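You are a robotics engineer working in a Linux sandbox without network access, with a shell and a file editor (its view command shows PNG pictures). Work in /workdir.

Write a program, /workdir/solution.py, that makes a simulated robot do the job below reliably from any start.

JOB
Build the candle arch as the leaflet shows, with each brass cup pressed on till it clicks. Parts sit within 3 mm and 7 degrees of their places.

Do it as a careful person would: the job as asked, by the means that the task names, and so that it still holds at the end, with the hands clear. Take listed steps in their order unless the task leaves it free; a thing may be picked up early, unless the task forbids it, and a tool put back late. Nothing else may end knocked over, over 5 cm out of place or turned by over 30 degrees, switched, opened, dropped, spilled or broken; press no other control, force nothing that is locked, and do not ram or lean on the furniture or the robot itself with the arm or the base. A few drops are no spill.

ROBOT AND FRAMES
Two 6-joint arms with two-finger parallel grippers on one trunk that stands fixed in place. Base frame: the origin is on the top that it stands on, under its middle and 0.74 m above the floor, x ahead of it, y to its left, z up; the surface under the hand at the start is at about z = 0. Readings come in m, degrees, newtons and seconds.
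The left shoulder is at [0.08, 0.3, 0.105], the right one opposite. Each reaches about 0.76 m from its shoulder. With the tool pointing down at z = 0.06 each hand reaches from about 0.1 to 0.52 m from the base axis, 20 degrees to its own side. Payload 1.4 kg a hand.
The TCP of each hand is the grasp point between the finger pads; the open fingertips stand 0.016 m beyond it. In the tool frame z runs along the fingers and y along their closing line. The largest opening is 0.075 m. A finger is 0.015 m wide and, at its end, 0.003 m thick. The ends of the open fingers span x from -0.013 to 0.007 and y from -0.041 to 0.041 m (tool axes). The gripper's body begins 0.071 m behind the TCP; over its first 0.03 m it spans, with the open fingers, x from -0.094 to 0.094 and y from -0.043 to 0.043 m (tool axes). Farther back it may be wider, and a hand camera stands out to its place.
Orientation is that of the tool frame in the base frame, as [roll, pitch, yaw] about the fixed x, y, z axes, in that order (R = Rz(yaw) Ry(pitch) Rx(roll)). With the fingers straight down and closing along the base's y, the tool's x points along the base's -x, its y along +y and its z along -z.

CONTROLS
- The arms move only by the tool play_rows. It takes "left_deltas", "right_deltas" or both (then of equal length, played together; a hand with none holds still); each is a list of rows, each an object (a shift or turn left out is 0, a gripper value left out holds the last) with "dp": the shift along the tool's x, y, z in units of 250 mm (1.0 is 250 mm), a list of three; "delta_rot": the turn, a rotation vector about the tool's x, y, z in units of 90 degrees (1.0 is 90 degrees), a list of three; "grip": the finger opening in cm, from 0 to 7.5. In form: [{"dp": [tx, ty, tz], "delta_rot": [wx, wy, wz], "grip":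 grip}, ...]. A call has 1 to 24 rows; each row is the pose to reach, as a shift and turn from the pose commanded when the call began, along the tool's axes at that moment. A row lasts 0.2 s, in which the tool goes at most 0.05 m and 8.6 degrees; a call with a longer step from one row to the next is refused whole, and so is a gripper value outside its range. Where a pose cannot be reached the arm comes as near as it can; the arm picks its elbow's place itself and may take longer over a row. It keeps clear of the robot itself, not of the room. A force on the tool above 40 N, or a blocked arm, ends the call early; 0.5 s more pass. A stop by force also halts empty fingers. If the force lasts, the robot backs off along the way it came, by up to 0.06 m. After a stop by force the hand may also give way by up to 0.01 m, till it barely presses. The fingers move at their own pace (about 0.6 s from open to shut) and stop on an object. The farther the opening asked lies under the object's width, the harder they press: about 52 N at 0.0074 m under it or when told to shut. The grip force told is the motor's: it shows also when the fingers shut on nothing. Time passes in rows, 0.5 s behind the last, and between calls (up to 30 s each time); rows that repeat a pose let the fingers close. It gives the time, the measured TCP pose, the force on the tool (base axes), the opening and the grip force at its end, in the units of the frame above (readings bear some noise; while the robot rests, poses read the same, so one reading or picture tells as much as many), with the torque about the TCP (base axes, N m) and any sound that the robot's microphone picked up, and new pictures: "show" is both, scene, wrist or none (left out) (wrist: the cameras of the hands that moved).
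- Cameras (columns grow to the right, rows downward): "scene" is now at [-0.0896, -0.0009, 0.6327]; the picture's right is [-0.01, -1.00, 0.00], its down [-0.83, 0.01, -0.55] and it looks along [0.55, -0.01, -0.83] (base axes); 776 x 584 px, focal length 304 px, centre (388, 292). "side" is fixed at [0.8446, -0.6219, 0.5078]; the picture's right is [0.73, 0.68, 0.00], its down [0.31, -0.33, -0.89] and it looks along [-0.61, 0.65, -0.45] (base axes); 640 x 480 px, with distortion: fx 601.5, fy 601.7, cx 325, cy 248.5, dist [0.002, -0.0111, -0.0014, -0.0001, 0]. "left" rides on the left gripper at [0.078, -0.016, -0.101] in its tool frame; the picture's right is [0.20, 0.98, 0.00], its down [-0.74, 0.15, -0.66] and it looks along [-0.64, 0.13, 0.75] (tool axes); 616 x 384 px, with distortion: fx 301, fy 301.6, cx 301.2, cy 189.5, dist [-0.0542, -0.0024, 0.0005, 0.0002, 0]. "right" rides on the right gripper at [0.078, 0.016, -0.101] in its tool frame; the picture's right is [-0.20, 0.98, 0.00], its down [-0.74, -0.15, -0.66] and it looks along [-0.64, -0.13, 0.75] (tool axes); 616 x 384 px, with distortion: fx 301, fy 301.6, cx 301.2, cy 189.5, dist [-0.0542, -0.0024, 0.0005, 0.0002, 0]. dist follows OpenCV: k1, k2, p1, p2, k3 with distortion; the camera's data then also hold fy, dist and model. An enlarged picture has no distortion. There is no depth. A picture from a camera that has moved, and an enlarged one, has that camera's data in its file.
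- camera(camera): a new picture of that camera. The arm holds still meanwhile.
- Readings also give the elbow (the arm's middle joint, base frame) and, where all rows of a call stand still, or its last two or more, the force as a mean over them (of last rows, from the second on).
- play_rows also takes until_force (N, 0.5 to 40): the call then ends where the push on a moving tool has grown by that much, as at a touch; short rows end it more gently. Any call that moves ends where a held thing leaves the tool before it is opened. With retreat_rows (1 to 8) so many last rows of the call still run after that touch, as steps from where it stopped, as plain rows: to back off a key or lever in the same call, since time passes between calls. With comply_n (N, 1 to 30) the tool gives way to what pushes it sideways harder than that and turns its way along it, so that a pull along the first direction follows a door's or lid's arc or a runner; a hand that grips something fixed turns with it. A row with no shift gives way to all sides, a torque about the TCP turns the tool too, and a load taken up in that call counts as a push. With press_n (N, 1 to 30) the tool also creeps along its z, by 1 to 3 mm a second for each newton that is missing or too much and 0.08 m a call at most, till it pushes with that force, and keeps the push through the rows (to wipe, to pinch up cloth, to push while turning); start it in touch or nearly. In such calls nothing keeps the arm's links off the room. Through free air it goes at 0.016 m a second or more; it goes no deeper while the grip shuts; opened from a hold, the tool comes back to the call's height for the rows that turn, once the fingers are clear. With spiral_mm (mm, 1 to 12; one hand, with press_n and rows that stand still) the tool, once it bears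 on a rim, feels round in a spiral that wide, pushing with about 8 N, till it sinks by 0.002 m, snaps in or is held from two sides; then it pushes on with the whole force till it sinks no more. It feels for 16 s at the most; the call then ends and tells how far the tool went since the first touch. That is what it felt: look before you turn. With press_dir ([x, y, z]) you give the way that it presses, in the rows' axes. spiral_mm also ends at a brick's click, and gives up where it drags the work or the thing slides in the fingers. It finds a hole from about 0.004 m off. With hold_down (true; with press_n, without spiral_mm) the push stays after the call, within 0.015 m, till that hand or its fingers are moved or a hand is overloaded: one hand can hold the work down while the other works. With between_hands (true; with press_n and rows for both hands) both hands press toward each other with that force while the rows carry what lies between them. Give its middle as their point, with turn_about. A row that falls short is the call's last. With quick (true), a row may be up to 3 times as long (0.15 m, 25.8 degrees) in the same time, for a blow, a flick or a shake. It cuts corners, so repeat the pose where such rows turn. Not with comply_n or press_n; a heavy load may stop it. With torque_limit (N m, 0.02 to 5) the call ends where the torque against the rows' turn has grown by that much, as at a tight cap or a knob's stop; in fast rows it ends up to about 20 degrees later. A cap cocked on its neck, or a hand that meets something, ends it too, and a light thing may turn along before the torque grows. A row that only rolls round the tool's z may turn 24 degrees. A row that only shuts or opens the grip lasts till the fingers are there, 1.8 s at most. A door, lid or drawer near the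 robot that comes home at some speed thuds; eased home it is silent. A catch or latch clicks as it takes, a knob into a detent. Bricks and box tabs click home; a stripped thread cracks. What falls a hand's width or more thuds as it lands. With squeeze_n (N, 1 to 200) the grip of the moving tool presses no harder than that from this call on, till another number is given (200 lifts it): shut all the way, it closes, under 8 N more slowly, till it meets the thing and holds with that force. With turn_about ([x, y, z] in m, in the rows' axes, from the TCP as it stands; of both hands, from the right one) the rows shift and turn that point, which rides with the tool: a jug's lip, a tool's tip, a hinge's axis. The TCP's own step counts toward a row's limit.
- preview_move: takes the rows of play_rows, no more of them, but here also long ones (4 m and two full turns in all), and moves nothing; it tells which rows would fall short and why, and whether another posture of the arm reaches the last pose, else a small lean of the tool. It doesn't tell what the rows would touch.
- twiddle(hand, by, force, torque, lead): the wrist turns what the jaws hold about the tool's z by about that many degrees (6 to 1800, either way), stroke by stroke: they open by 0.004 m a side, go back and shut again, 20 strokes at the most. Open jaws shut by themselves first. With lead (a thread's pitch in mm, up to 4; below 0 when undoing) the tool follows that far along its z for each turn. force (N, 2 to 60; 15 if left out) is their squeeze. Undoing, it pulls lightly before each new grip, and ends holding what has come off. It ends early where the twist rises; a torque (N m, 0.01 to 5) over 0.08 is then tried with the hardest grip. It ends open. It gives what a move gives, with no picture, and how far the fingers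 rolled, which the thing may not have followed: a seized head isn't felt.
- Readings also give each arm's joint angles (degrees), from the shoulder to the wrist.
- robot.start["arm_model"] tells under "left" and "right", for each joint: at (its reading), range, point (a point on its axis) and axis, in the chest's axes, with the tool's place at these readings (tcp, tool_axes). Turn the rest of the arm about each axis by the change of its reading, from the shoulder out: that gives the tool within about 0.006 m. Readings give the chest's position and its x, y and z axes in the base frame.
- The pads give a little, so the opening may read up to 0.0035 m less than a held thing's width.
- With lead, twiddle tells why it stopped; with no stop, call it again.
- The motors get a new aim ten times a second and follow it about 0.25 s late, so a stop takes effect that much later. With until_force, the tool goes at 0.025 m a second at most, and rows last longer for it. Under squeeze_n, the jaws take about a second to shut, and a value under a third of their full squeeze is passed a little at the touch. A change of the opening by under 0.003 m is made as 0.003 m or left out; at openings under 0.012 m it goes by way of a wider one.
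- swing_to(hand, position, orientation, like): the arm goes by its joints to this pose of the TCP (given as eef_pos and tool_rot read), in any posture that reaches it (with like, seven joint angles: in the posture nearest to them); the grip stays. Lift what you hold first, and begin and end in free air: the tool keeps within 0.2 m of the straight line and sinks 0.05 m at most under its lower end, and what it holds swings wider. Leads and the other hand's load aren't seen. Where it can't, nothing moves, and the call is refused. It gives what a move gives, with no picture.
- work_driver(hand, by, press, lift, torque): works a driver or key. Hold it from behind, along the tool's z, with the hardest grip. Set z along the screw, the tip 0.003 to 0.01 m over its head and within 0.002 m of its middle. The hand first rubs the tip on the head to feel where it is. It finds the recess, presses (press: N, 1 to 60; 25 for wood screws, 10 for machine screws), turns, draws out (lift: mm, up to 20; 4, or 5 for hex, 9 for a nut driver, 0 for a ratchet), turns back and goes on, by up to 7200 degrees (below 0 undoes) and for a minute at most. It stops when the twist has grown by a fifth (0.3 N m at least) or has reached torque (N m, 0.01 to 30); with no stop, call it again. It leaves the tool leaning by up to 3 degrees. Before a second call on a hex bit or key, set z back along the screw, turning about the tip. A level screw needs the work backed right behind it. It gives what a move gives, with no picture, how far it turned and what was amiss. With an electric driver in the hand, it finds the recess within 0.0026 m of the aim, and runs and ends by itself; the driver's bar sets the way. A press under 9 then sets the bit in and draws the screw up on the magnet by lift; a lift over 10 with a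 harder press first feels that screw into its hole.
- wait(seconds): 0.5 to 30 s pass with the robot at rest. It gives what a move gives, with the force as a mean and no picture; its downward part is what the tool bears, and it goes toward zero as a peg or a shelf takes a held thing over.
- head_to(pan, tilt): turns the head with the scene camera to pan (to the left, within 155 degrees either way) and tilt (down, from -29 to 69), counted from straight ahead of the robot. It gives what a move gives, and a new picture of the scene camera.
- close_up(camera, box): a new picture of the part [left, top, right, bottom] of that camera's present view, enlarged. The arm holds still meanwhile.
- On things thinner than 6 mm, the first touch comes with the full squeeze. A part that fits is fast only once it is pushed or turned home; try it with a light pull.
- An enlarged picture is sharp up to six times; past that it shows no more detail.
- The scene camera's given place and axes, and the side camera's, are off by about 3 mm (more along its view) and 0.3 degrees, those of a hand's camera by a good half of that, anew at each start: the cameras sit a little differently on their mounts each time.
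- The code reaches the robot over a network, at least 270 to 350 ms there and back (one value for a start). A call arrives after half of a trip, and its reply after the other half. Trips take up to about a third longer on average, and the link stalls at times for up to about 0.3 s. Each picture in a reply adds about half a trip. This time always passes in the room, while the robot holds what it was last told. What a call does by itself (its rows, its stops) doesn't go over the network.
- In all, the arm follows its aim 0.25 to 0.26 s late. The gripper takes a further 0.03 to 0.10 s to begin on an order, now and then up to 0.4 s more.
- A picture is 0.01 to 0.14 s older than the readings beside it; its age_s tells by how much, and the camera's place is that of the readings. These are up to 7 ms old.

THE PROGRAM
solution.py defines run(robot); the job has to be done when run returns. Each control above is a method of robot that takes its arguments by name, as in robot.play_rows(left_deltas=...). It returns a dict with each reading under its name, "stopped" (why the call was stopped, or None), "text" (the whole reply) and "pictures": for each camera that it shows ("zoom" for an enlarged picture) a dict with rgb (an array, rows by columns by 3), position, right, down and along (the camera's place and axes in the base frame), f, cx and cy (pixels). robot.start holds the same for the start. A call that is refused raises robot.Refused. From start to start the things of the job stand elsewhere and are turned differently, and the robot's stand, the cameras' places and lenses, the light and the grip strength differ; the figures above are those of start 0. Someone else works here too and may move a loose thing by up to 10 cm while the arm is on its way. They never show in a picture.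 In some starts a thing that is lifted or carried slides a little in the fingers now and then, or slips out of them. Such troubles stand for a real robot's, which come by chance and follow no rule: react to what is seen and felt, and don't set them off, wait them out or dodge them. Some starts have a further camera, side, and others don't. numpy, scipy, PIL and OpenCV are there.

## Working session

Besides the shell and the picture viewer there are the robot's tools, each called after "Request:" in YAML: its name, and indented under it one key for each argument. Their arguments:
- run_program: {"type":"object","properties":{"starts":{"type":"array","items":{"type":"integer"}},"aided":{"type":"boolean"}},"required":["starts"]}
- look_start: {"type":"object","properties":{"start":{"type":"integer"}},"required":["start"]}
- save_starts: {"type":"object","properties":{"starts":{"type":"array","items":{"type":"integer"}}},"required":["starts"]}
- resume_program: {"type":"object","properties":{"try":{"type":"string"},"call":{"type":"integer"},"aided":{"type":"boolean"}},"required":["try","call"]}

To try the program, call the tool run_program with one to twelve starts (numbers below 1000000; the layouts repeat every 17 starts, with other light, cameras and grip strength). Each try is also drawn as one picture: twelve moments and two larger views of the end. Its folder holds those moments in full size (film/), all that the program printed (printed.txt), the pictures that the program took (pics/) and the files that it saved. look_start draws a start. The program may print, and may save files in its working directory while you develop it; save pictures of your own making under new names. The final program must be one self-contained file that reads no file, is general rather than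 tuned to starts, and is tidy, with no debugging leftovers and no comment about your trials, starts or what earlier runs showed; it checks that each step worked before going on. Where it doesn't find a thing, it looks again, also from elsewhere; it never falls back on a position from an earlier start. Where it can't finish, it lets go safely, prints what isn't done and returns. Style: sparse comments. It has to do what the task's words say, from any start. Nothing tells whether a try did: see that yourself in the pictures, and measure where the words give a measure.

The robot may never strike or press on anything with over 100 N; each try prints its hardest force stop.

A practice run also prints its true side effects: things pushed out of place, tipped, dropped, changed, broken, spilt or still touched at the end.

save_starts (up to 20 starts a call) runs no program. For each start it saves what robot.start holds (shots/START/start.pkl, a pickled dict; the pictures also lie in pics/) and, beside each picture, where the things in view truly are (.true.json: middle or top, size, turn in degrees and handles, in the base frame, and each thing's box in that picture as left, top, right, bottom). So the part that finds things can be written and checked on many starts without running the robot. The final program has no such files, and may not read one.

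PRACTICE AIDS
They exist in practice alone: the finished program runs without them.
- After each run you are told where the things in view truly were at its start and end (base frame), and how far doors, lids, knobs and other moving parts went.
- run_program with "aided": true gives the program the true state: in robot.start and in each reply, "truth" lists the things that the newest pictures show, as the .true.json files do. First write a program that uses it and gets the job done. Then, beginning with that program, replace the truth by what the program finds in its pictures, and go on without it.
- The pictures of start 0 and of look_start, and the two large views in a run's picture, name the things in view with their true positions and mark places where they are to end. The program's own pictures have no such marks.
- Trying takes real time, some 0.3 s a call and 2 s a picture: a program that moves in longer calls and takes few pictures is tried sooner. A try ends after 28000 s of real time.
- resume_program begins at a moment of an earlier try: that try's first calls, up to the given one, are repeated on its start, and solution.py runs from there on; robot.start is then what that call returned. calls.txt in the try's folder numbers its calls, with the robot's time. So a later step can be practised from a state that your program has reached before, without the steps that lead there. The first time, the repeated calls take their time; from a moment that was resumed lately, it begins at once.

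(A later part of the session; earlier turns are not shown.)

```bash
cd /workdir; cat dev/src/10_base.py dev/src/20_things.py dev/src/30_view.py
```

```text
"""Builds the candle arch. Lengths are in mm, angles in radians, poses are 4x4 matrices."""
from contextlib import suppress

import cv2
import numpy as np
from scipy.spatial.transform import Rotation

DEG = np.pi / 180
X, Y, Z = range(3)


class Trouble(Exception):
    """A step that did not work out."""


# ---------------------------------------------------------------- poses

def turn(axis, angle):
    angle = np.asarray(angle, float)
    pose = np.tile(np.eye(4), angle.shape + (1, 1))
    i, j = (axis + 1) % 3, (axis + 2) % 3
    pose[..., i, i] = pose[..., j, j] = np.cos(angle)
    pose[..., j, i] = np.sin(angle)
    pose[..., i, j] = -np.sin(angle)
    return pose


def shift(x=0, y=0, z=0):
    place = np.stack(np.broadcast_arrays(x, y, z), -1)
    pose = np.tile(np.eye(4), place.shape[:-1] + (1, 1))
    pose[..., :3, 3] = place
    return pose


def frame(axes, place):
    pose = shift(*place)
    u, _, v = np.linalg.svd(axes)
    pose[:3, :3] = u @ v
    return pose


def inverse(pose):
    return np.linalg.inv(pose)


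def carry(pose, points):
    return np.asarray(points) @ np.swapaxes(pose[..., :3, :3], -1, -2) + pose[..., None, :3, 3]


def point(pose, x=0, y=0, z=0):
    return pose[..., :3, :] @ np.array([x, y, z, 1.])


def nudged(pose, step):
    """The pose shifted by step[:3] and turned by step[3:] about its own origin, in outer axes."""
    pose = pose.copy()
    pose[:3, :3] = cv2.Rodrigues(np.array(step[3:], float))[0] @ pose[:3, :3]
    pose[:3, 3] += step[:3]
    return pose


def offset(a, b):
    """The step that nudges pose a to pose b."""
    spin = Rotation.from_matrix(b[..., :3, :3] @ np.swapaxes(a[..., :3, :3], -1, -2)).as_rotvec()
    return np.concatenate([b[..., :3, 3] - a[..., :3, 3], spin], -1)


def norm(v):
    return np.linalg.norm(v, axis=-1)


def unit(v):
    return v / (norm(v)[..., None] + 1e-12)


def grid(*axes):
    return [a.ravel() for a in np.meshgrid(*axes, indexing='ij')]


def heading(pose, axis=X):
    return np.arctan2(pose[..., 1, axis], pose[..., 0, axis])


def lean(pose):
    return np.arccos(np.clip(pose[..., 2, 2], -1, 1))


def raised(pose, height):
    return shift(z=height) @ pose


# ---------------------------------------------------------------- kinematics, in the frame of an arm's base

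JOINT_AXES = (Z, Y, Y, Y, Z, X)
LINKS = ((0, 0, 0), (20, 0, 104.9), (0, 0, 264), (245, 0, 60), (74, 0, 0), (0, 0, 0))
FLANGE = shift(166.3, 0, -44) @ turn(Y, 90 * DEG)
LIMITS = np.array([[-147, -87, -68, -88, -88, -118], [147, 117, 83, 88, 88, 118]]) * DEG
DOWN = turn(Y, np.pi)


def chain(q):
    """Frames of the six joints and of the tool."""
    frames, pose = [], np.eye(4)
    for j, link in enumerate(LINKS):
        pose = pose @ shift(*link) @ turn(JOINT_AXES[j], q[..., j])
        frames.append(pose)
    return frames + [pose @ FLANGE]


def solve(tool):
    """Joint angles for tool poses; nan where the wrist is out of reach."""
    wrist = tool @ inverse(FLANGE)
    x, y, z = np.moveaxis(wrist[..., :3, 3], -1, 0)
    yaw = np.arctan2(y, x)
    w = turn(Z, -yaw) @ wrist
    pitch = np.arctan2(-w[..., 2, 0], w[..., 0, 0])
    out = np.hypot(x, y) - LINKS[1][0] - LINKS[4][0] * np.cos(pitch)
    up = z - LINKS[1][2] + LINKS[4][0] * np.sin(pitch)
    upper, fore, span = LINKS[2][2], np.hypot(LINKS[3][0], LINKS[3][2]), np.hypot(out, up)
    with np.errstate(invalid='ignore'):
        shoulder = np.arctan2(out, up) - np.arccos((upper ** 2 + span ** 2 - fore ** 2) / (2 * upper * span))
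        elbow = np.arccos((span ** 2 - upper ** 2 - fore ** 2) / (2 * upper * fore))
    elbow = elbow - np.arctan2(LINKS[3][0], LINKS[3][2])
    return np.stack([yaw, shoulder, elbow, pitch - shoulder - elbow, np.arcsin(np.clip(w[..., 1, 0], -1, 1)),
                     np.arctan2(-w[..., 1, 2], w[..., 1, 1])], -1)


def jacobian(frames, at):
    """How a point on the tool moves with each joint."""
    return np.array([np.cross(f[:3, axis], at - f[:3, 3]) for f, axis in zip(frames, JOINT_AXES)]).T
# ---------------------------------------------------------------- shapes

def turned(*profile, x=0, y=0):
    a = np.arange(24) * 15 * DEG
    return np.vstack([np.c_[x + r * np.cos(a), y + r * np.sin(a), np.full(24, z)] for r, z in profile])


def block(x, y, length, width, *heights):
    u, v, z = grid(np.linspace(-.5, .5, 2 + int(length // 40)), np.linspace(-.5, .5, 2 + int(width // 40)), heights)
    return np.c_[x + u * length, y + v * width, z]


def plate(outline):
    return np.array([(x, y, z) for x, z in outline for y in (-6, 6)], float)


def solid(points):
    """Middle, half sizes and corner radius of the box or cylinder around the points."""
    middle, half = (points.max(0) + points.min(0)) / 2, np.ptp(points, axis=0) / 2
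    radius = half[0] * (norm((points - middle)[:, :2]).max() < half[0] + .1)
    return middle, half - (radius, radius, 0), radius


class Shape:
    """Convex pieces, each with a colour. Flat pieces hide nothing.

    A part can rest at the tilts in `rests`, and be gripped at each (height, width, spin) in `grips`.
    """

    def __init__(self, name, colour, pieces, flat=(), rests=(), grips=(), spins=36):
        self.name, self.colour, self.flat = name, colour, len(flat)
        self.pieces = list(flat) + [piece if isinstance(piece, tuple) else (colour, piece) for piece in pieces]
        self.points = np.vstack([points for _, points in self.pieces])
        self.height = self.points[:, 2].max()
        self.size = norm(self.points - (0, 0, self.height / 2)).max()
        self.solids = [solid(points) for colour, points in self.pieces if colour not in ('hole', 'bore')]
        self.balls = np.array([(*middle[:2], z, half[:2].max() + radius) for middle, half, radius in self.solids
                               for z in np.linspace(middle[2] - half[2], middle[2] + half[2], 2 + int(half[2] / 8))])
        self.rests, self.grips = np.array(rests) * DEG, grips
        self.spins = turn(Z, np.arange(spins) * 2 * np.pi / spins)


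def column(name, n, heights):
    return Shape(f'{name} column', 'red', [('beech', turned((4.5, 0), (6, 3), (6, 16))),
                                           turned((11, 16), (11, 20.5), (7.8, 22.5)),
                                           turned((7.8, 22.5), (11, 29), (11, n - 19), (7.8, n - 13)),
                                           turned((7.8, n - 13), (11, n - 11), (11, n - 7)),
                                           ('beech', turned((4.5, n - 7), (4.5, n - 2), (3.2, n)))],
                 rests=(0, 90), grips=[(height, 22, 0) for height in (*heights, n - 10, 22)])


def star_pieces():
    a = np.arange(12) * 36 * DEG
    r = np.where(np.arange(12) % 2, 12, 24)
    rim = np.c_[r * np.sin(a), 38 + r * np.cos(a)]
    return [TAB, plate([(-3.8, 16), (3.8, 16), (-3.8, 28), (3.8, 28)])] + \
        [plate([(0, 38), *rim[k:k + 3]]) for k in range(1, 10, 2)]


def heart_pieces():
    a = np.arange(16) * 22.5 * DEG
    lobe = [(0, 18), (8, 18), *np.c_[10.5 + 10.5 * np.cos(a), 41.5 + 10.5 * np.sin(a)]]
    return [TAB, plate([(-8, 16), (8, 16), (-8, 20), (8, 20)]), plate(lobe), plate(lobe) * (-1, 1, 1)]


TAB = np.vstack([block(0, 0, 13, 9, 0), block(0, 0, 16, 12, 3, 16)])
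SHORT, MEDIUM, TALL = column('short', 54, (33, 39)), column('medium', 78, (45, 57, 34)), column('tall', 104, (62, 82, 42))
COLUMNS = SHORT, MEDIUM, TALL
STAR = Shape('star', 'yellow', star_pieces(), rests=(0, 90), grips=[(36, 12, 0), (45.4, 45.7, 90)], spins=2)
HEART = Shape('heart', 'white', heart_pieces(), rests=(0, 90), grips=[(33, 12, 0), (41.5, 42, 90)], spins=2)
CUP = Shape('cup', 'brass', [('wall', turned((10, 0), (10, 9))), turned((20, 9), (20, 10.5)),
                             ('wall', turned((13, 10.5), (13, 27))), ('bore', turned((10.5, 27)))],
            rests=(0, 48, 113, 180), grips=[(20, 26, 0), (22.5, 26, 0), (2.5, 20, 0)])
CANDLE = Shape('candle', 'white', [turned((8.5, 0), (10, 3), (10, 76), (7, 81), (2, 84))],
               rests=(0, 90), grips=[(height, 20, 0) for height in (48, 64, 34, 16)])
KIT = {STAR: 1, HEART: 2, SHORT: 2, MEDIUM: 2, TALL: 1, CUP: 5, CANDLE: 5}

FOOT_TOP, TRAY_TOP, SAUCER_TOP = 28, 8, 10.5
HOLES = [(x, 17) for x in (-120, 120, -60, 60, 0)]
SLOTS = [(x, -27) for x in (0, -90, 90)]
FOOT = Shape('foot', 'green', [], [('green', block(0, 0, 310, 90, 3, FOOT_TOP))]
             + [('hole', turned((6.2, FOOT_TOP), x=x, y=y)) for x, y in HOLES]
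             + [('hole', block(x, y, 16.6, 12.6, FOOT_TOP)) for x, y in SLOTS])

COLUMN_HOLDERS = [(0, 0), (-85, 0), (85, 0), (-45, 68), (45, 68)]
PLATE_HOLDERS = [(-80, -68), (0, -68), (80, -68)]
CANDLE_HOLDERS = [(x, 70) for x in (-96, -48, 0, 48, 96)]
CUP_PEGS = [(-42, -5), (42, -5), (-82, -72), (0, -72), (82, -72)]
SLAB = [('slate', block(0, 0, 240, 210, 0, TRAY_TOP))]
WOOD_TRAY = Shape('wood tray', 'slate', [
    piece for x, y in COLUMN_HOLDERS for piece in (block(x, y, 24, 24, 8, 21), ('hole', turned((7, 21), x=x, y=y)))] + [
    piece for x, y in PLATE_HOLDERS for piece in (block(x, y, 28, 24, 8, 21), ('hole', block(x, y, 18, 14, 21)))], SLAB)
CANDLE_TRAY = Shape('candle tray', 'slate', [
    piece for x, y in CANDLE_HOLDERS for piece in (block(x, y, 32, 32, 8, 25), ('hole', turned((11, 25), x=x, y=y)))] + [
    ('beech', turned((4, 8), (4, 14), (3, 15), x=x, y=y)) for x, y in CUP_PEGS], SLAB)
STOCK = {WOOD_TRAY: list(zip((HEART, STAR, HEART, TALL), PLATE_HOLDERS + COLUMN_HOLDERS)),
         CANDLE_TRAY: [(CANDLE, holder) for holder in CANDLE_HOLDERS]}

LEAFLET_LEAN = turn(Y, 32 * DEG)
LEAFLET = Shape('leaflet', 'other', [block(14, 0, 36, 435, -4, 150, 308)])
BASKET = Shape('basket', 'other', [block(0, 0, 274, 178, 0, 80), block(0, 0, 210, 130, 80, 108)])
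POLE = Shape('pole', 'robot', [turned((25, 0), (25, 320)), turned((55, -10), (55, 40))])
PLINTH = Shape('plinth', 'robot', [turned((42, 0), (42, 145)), block(0, 0, 76, 204, 0, 6)])
UPPER_ARM = Shape('upper arm', 'robot', [block(0, 0, 76, 76, -30, 130, 300)])
FOREARM = Shape('forearm', 'robot', [block(125, 0, 320, 76, 20, 100)])
WRIST = Shape('wrist', 'robot', [block(20, 0, 120, 76, -80, 80)])
PALM = Shape('palm', 'robot', [block(-42, 0, 102, 120, -60, -110)])
CAMERAS = {side: Shape('camera', 'robot', [block(86, -17 * side, 34, 30, -127, -93), np.vstack([
    block(0, 0, 12, 12, -122, -110), block(80, -16 * side, 12, 12, -115, -103)])]) for side in (1, -1)}
FINGER_CUTS = [[(x, y, z) for x in (back, 8.1) for y in (inner, outer)] for z, inner, outer, back in (
    (13.6, -.45, 1.75, -3.9), (1.6, -.25, 3.9, -15.8), (-13.9, .55, 6.7, -29.5), (-48, 3.4, 21, -63), (-57, 3.2, 24, -69))]
FINGERS = {side: Shape('finger', 'robot', [np.vstack(FINGER_CUTS[k:k + 3]) * (1, side, 1) for k in range(3)]) for side in (1, -1)}


# ---------------------------------------------------------------- things

class Unknown:
    """Small errors to be estimated, with their expected sizes."""

    def __init__(self, *sigma):
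        self.sigma = np.array(sigma, float)
        self.value = np.zeros(len(sigma))


def wobble(side, up, tip, spin):
    return Unknown(side, side, up, tip * DEG, tip * DEG, spin * DEG)


class Body:
    """A pose, given in the frame of its parent, with an error that may be estimated."""

    def __init__(self, base, error=None, parent=None):
        self.put(base, error, parent)

    def put(self, base, error=None, parent=None):
        self.base, self.error, self.parent = base, error or wobble(0, 0, 0, 0), parent

    def expect(self, error):
        """Keeps the present estimate, with a fresh error."""
        self.put(self.local, error, self.parent)

    @property
    def local(self):
        return nudged(self.base, self.error.value)

    @property
    def pose(self):
        return self.parent.pose @ self.local if self.parent else self.local

    @property
    def unknowns(self):
        return [self.error] + (self.parent.unknowns if self.parent else [])


class Thing(Body):
    """A shape at a pose. Its lowest `sunk` mm are hidden in a seat."""

    def __init__(self, shape, base, error=None, parent=None, sunk=0):
        super().__init__(base, error, parent)
        self.shape, self.sunk = shape, sunk

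    @property
    def middle(self):
        return point(self.pose, z=self.shape.height / 2)

    @property
    def top(self):
        return carry(self.pose, self.shape.points)[:, 2].max()


def clearance(balls, things, far=40):
    """For each row of balls (x, y, z, radius), the least distance to the things."""
    flat, room = balls.reshape(-1, 4), np.full(balls[..., 0].size, float(far))
    for thing in things:
        low = np.flatnonzero(flat[:, 2] - flat[:, 3] < thing.top + far)
        near = low[norm(flat[low, :3] - thing.middle) < thing.shape.size + flat[low, 3] + far]
        local = carry(inverse(thing.pose), flat[near, :3])
        for middle, half, radius in thing.shape.solids if len(near) else ():
            x, y, z = (abs(local - middle) - half).T
            side = np.hypot(np.maximum(x, 0), np.maximum(y, 0)) - radius
            room[near] = np.minimum(room[near], np.hypot(np.maximum(side, 0), np.maximum(z, 0)) - flat[near, 3])
    return room.reshape(balls.shape[:-1]).min(-1)


def carry_balls(pose, balls):
    centres = carry(pose, balls[..., :3])
    return np.concatenate([centres, np.broadcast_to(balls[..., 3:], centres.shape[:-1] + (1,))], -1)
# ---------------------------------------------------------------- pictures

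def ramp(value, zero, one):
    return np.clip((value - zero) / (one - zero), 0, 1)


def sample(image, uv):
    flat = uv.reshape(-1, 2).astype(np.float32)
    rows = np.resize(flat, (len(flat) // 4096 + 1, min(4096, max(1, len(flat))), 2))
    values = cv2.remap(image, rows, None, cv2.INTER_LINEAR, borderMode=cv2.BORDER_REPLICATE)
    return values.reshape((-1,) + image.shape[2:])[:len(flat)].reshape(uv.shape[:-1] + image.shape[2:])


def colour_maps(rgb):
    """How much each pixel looks like each material, judged against the wood of the table."""
    r, g, b = np.log(cv2.GaussianBlur(rgb.astype(np.float32), (0, 0), .8) + 8).transpose(2, 0, 1)
    warm, gold = r - g, g - b
    wood = (abs(warm - .3) < .14) & (abs(gold - .38) < .17) & (r > 4.4)
    if wood.mean() > .04:
        cast = np.clip((.29, .37) - np.percentile([warm[wood], gold[wood]], 60, axis=1), -.04, .04)
        warm, gold, r = warm + cast[0], gold + cast[1], r + 5.2 - np.median(r[wood])
    red, brass, pale = ramp(warm - gold, .1, .5), ramp(gold, .55, .9), ramp(warm + gold, .55, .35)
    maps = {'red': red, 'brass': brass, 'yellow': ramp(gold, .5, .8), 'hole': g / -.6, 'robot': r / -.6,
            'green': ramp(warm, .2, -.12), 'slate': ramp(warm + gold, .5, .15) * ramp(r, 5.3, 5.05),
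            'white': pale * ramp(r + 1.5 * np.clip(warm + gold, 0, .25), 4.8, 5.05) * ramp(warm, -.12, -.04),
            'beech': ramp(warm + gold, .15, .35) * (1 - red) * (1 - brass), 'wood': (1 - pale) * (1 - red) * (1 - brass)}
    maps = {colour: image.astype(np.float16) for colour, image in maps.items()}
    return dict(maps, wall=maps['brass'], bore=maps['brass'])


class View(Body):
    """A picture without distortion. `cover` holds the robot's own parts in it."""

    def __init__(self, picture, base, error, parent=None, cover=()):
        super().__init__(base, error, parent)
        self.cover = list(cover)
        self.f, self.centre = picture['f'], np.array([picture['cx'], picture['cy']])
        self.rgb = picture['rgb']
        if 'dist' in picture:
            lens = np.array([[self.f, 0, self.centre[0]], [0, picture['fy'], self.centre[1]], [0, 0, 1]])
            ideal = lens.copy()
            ideal[1, 1] = self.f
            self.rgb = cv2.undistort(self.rgb, lens, np.array(picture['dist']), None, ideal)
        self.size = np.array(self.rgb.shape[1::-1])
        self.light = cv2.GaussianBlur((self.rgb.astype(np.float32) / 255) ** 2.2, (0, 0), .7)
        self.maps = colour_maps(self.rgb)

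    def pixels(self, local):
        return local[..., :2] / np.maximum(local[..., 2:], 1) * self.f + self.centre

    def project(self, points):
        return self.pixels(carry(inverse(self.pose), points))

    def looks(self, colour, uv):
        u, v = np.moveaxis(np.clip(uv + .5, 0, self.size - 1).astype(int), -1, 0)
        return self.maps[colour][v, u].astype(np.float32)

    def contrast(self, colour, uv, across):
        return np.clip(self.looks(colour, uv - across) - self.looks(colour, uv + across), 0, 1)

    def shows(self, uv, margin=2):
        return ((uv >= margin) & (uv <= self.size - 1 - margin)).all(-1)

    def ground(self, uv, z=0):
        pose = self.pose
        rays = np.c_[(uv - self.centre) / self.f, np.ones(len(uv))] @ pose[:3, :3].T
        return pose[:3, 3] + rays * ((z - pose[2, 3]) / np.minimum(rays[:, 2:], -1e-3))


class Drawing:
    """The things as a view should show them, painted piece by piece from far to near."""

    def __init__(self, view, things):
        eye, back = view.pose[:3, 3], inverse(view.pose)
        self.view, self.pieces = view, []
        for thing in list(things) + view.cover:
            pose = thing.pose
            to_camera, to_world, level = back @ pose, shift(*-eye) @ pose, (eye - pose[:3, 3]) @ pose[:3, 2]
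            for k, (colour, points) in enumerate(thing.shape.pieces):
                if thing.sunk:
                    if points[:, 2].max() <= thing.sunk:
                        continue
                    points = np.maximum(points, (-np.inf, -np.inf, thing.sunk))
                middle = points.mean(0)
                x, y, z = to_world[:3, :3] @ ((0, 0, thing.shape.height / 2) if thing.shape in KIT else middle) + to_world[:3, 3]
                far = np.hypot(x, y) + .2 * abs(z) + abs(middle[2] - level) / 1000
                if k < thing.shape.flat:
                    far = 1e5 - 100 * points[:, 2].max() - k
                local = points @ to_camera[:3, :3].T + to_camera[:3, 3]
                ahead = local[:, 2] > 8
                uv = view.pixels(local[ahead]).astype(np.float32)
                if len(uv) > 2 and (uv.max(0) > 0).all() and (uv.min(0) < view.size).all():
                    hull = cv2.convexHull(uv, returnPoints=False).ravel()
                    self.pieces.append((-far if colour != 'robot' else 0, thing, colour, points[ahead][hull], uv[hull]))
        self.pieces.sort(key=lambda piece: piece[0])
        self.index = np.full(view.size[::-1], -1, np.int16)
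        for k, piece in enumerate(self.pieces):
            cv2.fillConvexPoly(self.index, (piece[4] * 16).astype(np.int32), k, shift=4)

    def mask(self, test):
        return np.array([test(piece[1], piece[2]) for piece in self.pieces] + [False])[self.index]

    def edges(self, things):
        """Visible points on the outlines of the things, where the colour changes."""
        view, found = self.view, {}
        colours = np.array([piece[2] for piece in self.pieces] + [''])
        for k, (_, thing, colour, points, uv) in enumerate(self.pieces):
            if thing not in things:
                continue
            run = np.roll(uv, -1, 0) - uv
            way = np.r_[0, np.cumsum(np.minimum(norm(run), 600))]
            count = int(np.clip(way[-1] / 3, 8, 160 if colour in ('green', 'slate') else 50))
            side, share = np.divmod(np.interp((np.arange(count) + .5) * way[-1] / count, way, np.arange(len(way))), 1)
            side = side.astype(int)
            at = points[side] + share[:, None] * (np.roll(points, -1, 0) - points)[side]
            normal, seen = unit(run[side, ::-1] * (1, -1)), view.project(carry(thing.pose, at))
            u, v = np.clip(seen + .5 + normal * np.array([-1.5, 2.5])[:, None, None], 0, view.size - 1).astype(int).T
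            inner, outer = self.index[v, u].T
            keep = view.shows(seen, 5) & (colours[inner] == colour) & (colours[outer] != colour) & (outer < k)
            found.setdefault((thing, colour), []).append(np.c_[at, normal][keep])
        found = {key: np.vstack(rows) for key, rows in found.items()}
        return [Outline(view, *key, rows[:, :3], rows[:, 3:]) for key, rows in found.items() if len(rows)]


class Outline:
    """Edge points of one colour on one thing in one view."""

    def __init__(self, view, thing, colour, points, normal):
        self.view, self.thing, self.colour, self.normal = view, thing, colour, normal
        eye, pose = view.pose, thing.pose
        world = carry(pose, points)
        local = carry(inverse(eye), world)
        self.uv, self.scale = view.pixels(local), view.f / local[:, 2]
        flow = (eye[:3, :2].T - (local[:, :2] / local[:, 2:])[..., None] * eye[:3, 2]) * self.scale[:, None, None]
        self.flows = {thing: np.concatenate([flow, np.cross((world - pose[:3, 3])[:, None], flow)], -1),
                      view: -np.concatenate([flow, np.cross((world - eye[:3, 3])[:, None], flow)], -1)}

    def match(self, reach):
        """How many pixels out the real edge lies, and how sure that is."""
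        view, normal = self.view, self.normal[:, None]
        reach = np.maximum(2.5, reach * self.scale)[:, None]
        steps = np.arange(-np.ceil(reach.max()) - 2, np.ceil(reach.max()) + 2.1, .5)
        line = self.uv[:, None] + normal * steps[:, None]
        profile = sum(sample(view.light, line + k * normal[..., ::-1] * (1, -1)) for k in (-1, 0, 1)) / 3
        slope = norm(profile[:, 3:] - profile[:, :-3]) / (norm(profile).mean(1, keepdims=True) + .01)
        steps, line = steps[1:-2] + .25, line[:, 1:-2] + normal / 4
        right = view.contrast(self.colour, line, 2.2 * normal) + .3 * (self.colour in ('beech', 'white', 'wall', 'bore'))
        peak = (slope >= np.roll(slope, 1, 1)) & (slope > np.roll(slope, -1, 1)) & (abs(steps) <= reach)
        score = peak * ramp(slope, .04, .14) * ramp(right, .12, .45)
        rows, best = np.arange(len(line)), (score * np.sqrt(slope) * np.exp(-(steps / reach) ** 2)).argmax(1)
        best = np.clip(best, 1, len(steps) - 2)
        before, top, after = (slope[rows, best + k] for k in (-1, 0, 1))
        miss = steps[best] + np.clip((before - after) / np.minimum(before - 2 * top + after, -1e-6) / 4, -.5, .5)
        return miss, score[rows, best]
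```

```bash
cd /workdir; cat dev/src/40_fit.py dev/src/50_arm.py
```

```text
# ---------------------------------------------------------------- fitting

RANDOM = np.random.default_rng(0)


def climb(score, seeds, spread, rounds=5, count=400, shrink=.6):
    """Random search around the best seeds so far. Gives the best point and its score."""
    spread, values = np.array(spread, float), score(seeds)
    for _ in range(rounds):
        best = np.argsort(-values)[:8]
        tries = seeds[RANDOM.choice(best, count)] + RANDOM.normal(size=(count, len(spread))) * spread
        seeds, values = np.vstack([seeds[best], tries]), np.r_[values[best], score(tries)]
        spread *= shrink
    return seeds[values.argmax()], values.max()


class Fit:
    """Adjusts unknowns until the outlines of the things lie on the edges in the views."""

    def __init__(self, views, things, unknowns, others=()):
        self.views, self.things = views, things
        self.scene = [thing for thing in dict.fromkeys([*things, *others]) if thing.shape.colour != 'robot']
        self.free = [(u, k) for u in dict.fromkeys(unknowns) for k in np.flatnonzero(u.sigma)]
        self.support, self.spread = {}, None

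    def value(self):
        return np.array([u.value[k] / u.sigma[k] for u, k in self.free])

    def step(self, change):
        for (u, k), amount in zip(self.free, change):
            u.value[k] += amount * u.sigma[k]

    def basis(self, body):
        pose, unknowns, basis = body.pose, body.unknowns, np.zeros((6, len(self.free)))
        for column, (u, k) in enumerate(self.free):
            if u in unknowns:
                u.value[k] += .01 * u.sigma[k]
                basis[:, column] = offset(pose, body.pose) / .01
                u.value[k] -= .01 * u.sigma[k]
        return basis

    def outlines(self):
        """Each outline, with the pixels that its points move for each unknown."""
        outlines = [o for view in self.views for o in Drawing(view, self.scene).edges(self.things)]
        bases = {body: self.basis(body) for body in {body for o in outlines for body in o.flows}}
        return [(o, sum(flow @ bases[body] for body, flow in o.flows.items())) for o in outlines]

    def search(self, *widths):
        """Coarse search, with edges taken as that many mm wide in turn."""
        spread = 1.
        for width in widths:
            outlines = self.outlines()
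            thin, value = 1 + sum(len(o.uv) for o, _ in outlines) // 700, self.value()

            def score(changes):
                total = -.002 * ((value + changes) ** 2).sum(1)
                for o, flow in outlines:
                    uv = o.uv[::thin] + np.einsum('nik,ck->cni', flow[::thin], changes, optimize=True)
                    across = (o.normal * np.maximum(2, width * o.scale)[:, None])[::thin]
                    total += o.view.contrast(o.colour, uv, across).sum(1) * thin / points
                return total
            points = sum(len(o.uv) for o, _ in outlines)
            seeds = np.vstack([0 * value, RANDOM.normal(size=(900, len(value))) * spread])
            self.step(climb(score, seeds, [spread / 2.5] * len(value), 3, 300)[0])
            spread /= 3
        return self

    def refine(self, *reaches):
        """Least squares, looking for each edge within that many mm in turn."""
        for reach in reaches:
            outlines = self.outlines()
            self.support = {}
            if not outlines:
                break
            slope = np.vstack([np.einsum('ni,nik->nk', o.normal, flow) for o, flow in outlines])
            miss, sure = np.hstack([o.match(reach) for o, _ in outlines])
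            scale = np.hstack([o.scale for o, _ in outlines])
            noise, slack = np.hypot(1, .45 * scale), np.hypot(.9, .4 * reach * scale)
            value, change = self.value(), np.zeros(len(self.free))
            for _ in range(6):
                weight = sure / (1 + ((miss - slope @ change) / slack) ** 2) ** 2
                pull = slope.T * (weight / noise ** 2)
                self.spread = np.linalg.inv(pull @ slope + np.eye(len(value)))
                change = self.spread @ (pull @ miss - value)
            self.step(change)
            close = sure * (abs(miss - slope @ change) < np.hypot(1.3, .6 * scale))
            for (o, _), hits in zip(outlines, np.split(close, np.cumsum([len(o.uv) for o, _ in outlines]))):
                self.support[o.view, o.thing, o.colour] = hits
        return self

    def hits(self, thing=None, view=None, colour=None):
        return np.hstack([[]] + [hits for key, hits in self.support.items()
                                 if all(a is None or a == b for a, b in zip((view, thing, colour), key))])

    def share(self, *which, **named):
        """The share of the expected edge points that was found."""
        hits = self.hits(*which, **named)
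        return hits.sum() / (len(hits) + 4)

    def denies(self, thing):
        """Whether the thing should be in sight, and no view shows it."""
        hits = [self.hits(thing, view) for view in self.views]
        return sum(map(len, hits)) > 15 and all(h.sum() < .33 * (len(h) + 6) for h in hits)

    def doubt(self, body):
        basis = self.basis(body)
        return basis @ self.spread @ basis.T
# ---------------------------------------------------------------- arms

OPEN = 75
GAIN = np.array([1, 1, 1, 1, .985, 1])
STIFFNESS = np.array([330, 300, 350, 28, 15, 15]) * 1000
SLACK = np.array([.03, .08, .06, .15, .16, .16]) * DEG
FINGER_BALLS = np.array([(x, thick / 2, z, thick / 2) for z, thick, back, count in (
    (14.5, 3, -7, 3), (7, 3.6, -12, 3), (-1, 4.6, -19, 3), (-10, 6.5, -27, 3), (-21, 10, -37, 3), (-33, 15, -49, 3), (-50, 22, -65, 3))
    for x in np.linspace(7 - thick / 2, back + thick / 2, count)])
FINGER_ENDS = (7, 0, 15.5), (-5, 0, 15.5)
PALM_BALLS = np.array([(x, y, -83, 18) for x in (-80, -56, -32, -8) for y in (-29, 0, 29)] + [(-44, 0, -125, 34)])
LIMB_BALLS = ((1, [(0, 0, 264, 50)]), (2, [(60, 0, 60, 42), (150, 0, 60, 38), (245, 0, 60, 44)]), (4, [(0, 0, 0, 40), (0, 0, 52, 38)]))


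def camera_pose(picture):
    return frame(np.c_[picture['right'], picture['down'], picture['along']], np.array(picture['position']) * 1000)


class Posture(Body):
    """The tool of an arm at one reading."""

    def __init__(self, arm):
        super().__init__(None, Unknown(*np.array([.1, .12, .12, .25, .2, .15]) * DEG), arm.stand)
        self.read, self.zero, self.known_for = arm.read, arm.zero, None

    @property
    def local(self):
        q = self.read * GAIN + self.zero.value + self.error.value
        if not np.array_equal(q, self.known_for):
            self.known_for, self.base = q, chain(q)[-1]
        return self.base

    @property
    def unknowns(self):
        return [self.zero] + super().unknowns


class Arm:
    """One arm. Its angles q are as read; its poses are corrected by what the pictures have told."""

    def __init__(self, robot, hand, side):
        self.robot, self.hand, self.side, self.reading = robot, hand, side, robot.start
        self.home = shift(60, 300 * side)
        self.stand = Body(nudged(self.home, (0, 0, 0, 0, -DEG, 0)), Unknown(12, 2.5, 2, .25 * DEG, .5 * DEG, .05 * DEG))
        self.zero = Unknown(*np.array([.4, .7, .4, 2.8, 1.5, 3.2]) * DEG)
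        self.mount = wobble(1.8, 1.8, .15, .15)
        self.eye = inverse(self.home @ chain(self.read)[-1]) @ camera_pose(robot.start['pictures'][hand])
        self.goal, self.slack, self.push = self.read, np.zeros(6), np.zeros(6)
        self.posture, self.opening = Posture(self), OPEN
        self.load = self.hold = self.width = self.back = None
        self.clicked, self.failures = False, []
        self.parked = np.array([135 * side, 15, -30, 80, 0, 0]) * DEG
        self.neighbour = Thing(UPPER_ARM, shift(60, -300 * side) @ chain(self.parked * (-1, 1, 1, 1, 1, 1))[1])

    @property
    def read(self):
        axes = Rotation.from_euler('xyz', self.reading[f'{self.hand}_tool_rot'], degrees=True).as_matrix()
        return solve(inverse(self.home) @ frame(axes, np.array(self.reading[f'{self.hand}_eef_pos']) * 1000))

    @property
    def gap(self):
        return self.reading[f'{self.hand}_finger_gap'] * 1000

    @property
    def force(self):
        return np.array(self.reading[f'{self.hand}_wrist_force'])

    @property
    def tool(self):
        return self.frames(self.read)[-1]

    @property
    def in_hand(self):
        return inverse(self.posture.pose) @ self.load.pose

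    @property
    def fingers(self):
        return [Thing(finger, shift(y=side * self.gap / 2), parent=self.posture) for side, finger in FINGERS.items()]

    @property
    def body(self):
        frames = self.frames(self.read)
        limbs = (UPPER_ARM, 1), (FOREARM, 2), (WRIST, 4), (PALM, 6), (CAMERAS[self.side], 6)
        return [Thing(shape, frames[j]) for shape, j in limbs] + [Thing(f.shape, frames[6] @ f.base) for f in self.fingers]

    def frames(self, q):
        stand = self.stand.pose
        return [stand @ f for f in chain(q * GAIN + self.zero.value + self.posture.error.value)]

    def angles(self, tool):
        return (solve(inverse(self.stand.pose) @ tool) - self.zero.value - self.posture.error.value) / GAIN

    def margin(self, q):
        """Degrees to the nearest joint limit."""
        spare = np.minimum(q + np.minimum(self.zero.value, 0) - LIMITS[0], LIMITS[1] - q - np.maximum(self.zero.value, 0))
        return np.nan_to_num(spare.min(-1) / DEG, nan=-90)

    def hand_balls(self, opening):
        """Balls that fill the hand, in the tool frame, for one or more openings."""
        fingers = FINGER_BALLS + np.multiply.outer(opening, [[0, .5, 0, 0]])
        camera = [(x, -x / 5 * self.side, -110, radius) for x, radius in ((85, 21), (52, 10), (25, 10))]
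        rest = np.broadcast_to(np.vstack([PALM_BALLS, camera]), fingers.shape[:-2] + (len(PALM_BALLS) + 3, 4))
        return np.concatenate([fingers, fingers * (1, -1, 1, 1), rest], -2)

    def room(self, q, balls, things):
        """How clear the arm and the balls on its tool are of the things, the table and its own upper arm."""
        frames = self.frames(q)
        hand = carry_balls(frames[-1], balls)
        whole = np.concatenate([hand] + [carry_balls(frames[j], np.array(limb, float)) for j, limb in LIMB_BALLS], -2)
        x, y, z = np.moveaxis(carry(inverse(frames[1]), hand[..., :3]), -1, 0)
        own = np.sqrt(x ** 2 + y ** 2 + (z - np.clip(z, 0, 264)) ** 2) - 45 - hand[..., 3]
        return np.minimum.reduce([clearance(whole, things + [self.neighbour]), own.min(-1), 2 * (whole[..., 2] - whole[..., 3]).min(-1)])

    def rows(self, goals, last_push):
        """Rows to the goals, each a little beyond, to overcome the joints' friction."""
        back, rows = inverse(chain(self.goal + self.slack + self.push)[-1]), []
        for goal, push in zip(goals, np.linspace(self.push, last_push, len(goals) + 1)[1:]):
            self.slack = np.clip(self.slack + 10 * (goal - self.goal), -SLACK, SLACK)
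            self.goal, self.push = goal, push
            step = offset(np.eye(4), back @ chain(goal + self.slack + push)[-1])
            rows.append({'dp': (step[:3] / 250).tolist(), 'delta_rot': (step[3:] / (90 * DEG)).tolist(), 'grip': self.opening / 10})
        return rows

    def play(self, goals, push=np.zeros(6), until_force=None):
        """Moves through the goals. Tells whether a touch that was asked for ended the move."""
        options = {'until_force': until_force} if until_force else {}
        for k in range(0, len(goals), 24):
            try:
                self.reading = self.robot.play_rows(**{f'{self.hand}_deltas': self.rows(goals[k:k + 24], push)}, **options)
            except self.robot.Refused as why:
                self.rebase()
                raise Trouble(f'a move was refused: {why}')
            stopped = self.reading['stopped']
            self.clicked |= any(sound in self.reading.get('heard', '') for sound in ('snap', 'click'))
            if self.reading.get('heard') or stopped and 'as was asked' not in stopped: print('  !!', self.reading.get('heard'), stopped)  #dbg
            if stopped:
                self.rebase()
            if self.load and self.gap < self.width - 6:
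                raise Trouble(f'the {self.load.shape.name} left the fingers')
            if stopped and not until_force:
                raise Trouble(f'the {self.hand} arm was stopped: {stopped}')
            if stopped:
                return True
        return False

    def rebase(self):
        """Takes the reading for the commanded pose, as holds in free air and after a stop."""
        self.goal, self.push = self.read, np.zeros(6)

    def paced(self, fine, pace=42):
        """Picks goals from a fine path, at most `pace` mm apart."""
        poses = chain(fine)[-1]
        step = offset(poses[:-1], poses[1:])
        spent = np.r_[0, np.cumsum(np.maximum(norm(step[:, :3]) / pace, norm(step[:, 3:]) / (7 * DEG)) + 1e-9)]
        marks = np.linspace(0, spent[-1], int(np.ceil(spent[-1])) + 1)[1:]
        return np.column_stack([np.interp(marks, spent, angle) for angle in fine.T])

    def glide(self, tool, pace=12, until_force=None):
        """Moves the tool in a straight line."""
        start = self.frames(self.goal)[-1]
        fine = self.angles(np.array([nudged(start, share * offset(start, tool)) for share in np.linspace(0, 1, 12)]))
        if self.margin(fine[-1]) < -1 or np.isnan(fine).any():
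            raise Trouble('a pose is out of reach')
        return self.play(self.paced(fine, pace), until_force=until_force)

    def settle(self, tool, within=.8):
        """Brings the tool to a pose in free air, correcting what the soft joints leave over."""
        for _ in range(4):
            self.rebase()
            self.glide(tool)
            miss = offset(self.tool, tool)
            if norm(miss[:2]) < within and abs(miss[2]) < 1.5 * within:
                return
        if norm(miss[:3]) > 4:
            raise Trouble(f'the {self.hand} hand does not get to its place')

    def rise(self, height):
        """Lifts the tool, as far as the joints allow."""
        self.rebase()
        tools = raised(self.tool, np.arange(5, height + 1, 5.))
        tools = tools[np.logical_and.accumulate(self.margin(self.angles(tools)) > -.5)]
        if len(tools):
            self.glide(tools[-1])

    def grip(self, opening):
        self.opening = min(opening, OPEN)
        try:
            self.play([self.goal] * 2)
        except Trouble:
            # A jolt halts the fingers.
            self.play([self.goal] * 2)

    def press(self, force, at):
        """Presses down at a point, by leading each joint as far as it will give."""
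        push = jacobian(self.frames(self.goal), at)[2] * -force / STIFFNESS
        self.play([self.goal] * (2 + int(abs(push - self.push).max() / DEG)), push)

    def look(self):
        picture = self.robot.camera(camera=self.hand)['pictures'][self.hand]
        if not np.array_equal(self.posture.read, self.read):
            self.posture = Posture(self)
        if self.load:
            self.hold.parent.parent = self.posture
        return View(picture, self.eye, self.mount, self.posture, self.fingers + [Thing(PALM, np.eye(4), parent=self.posture)])
```

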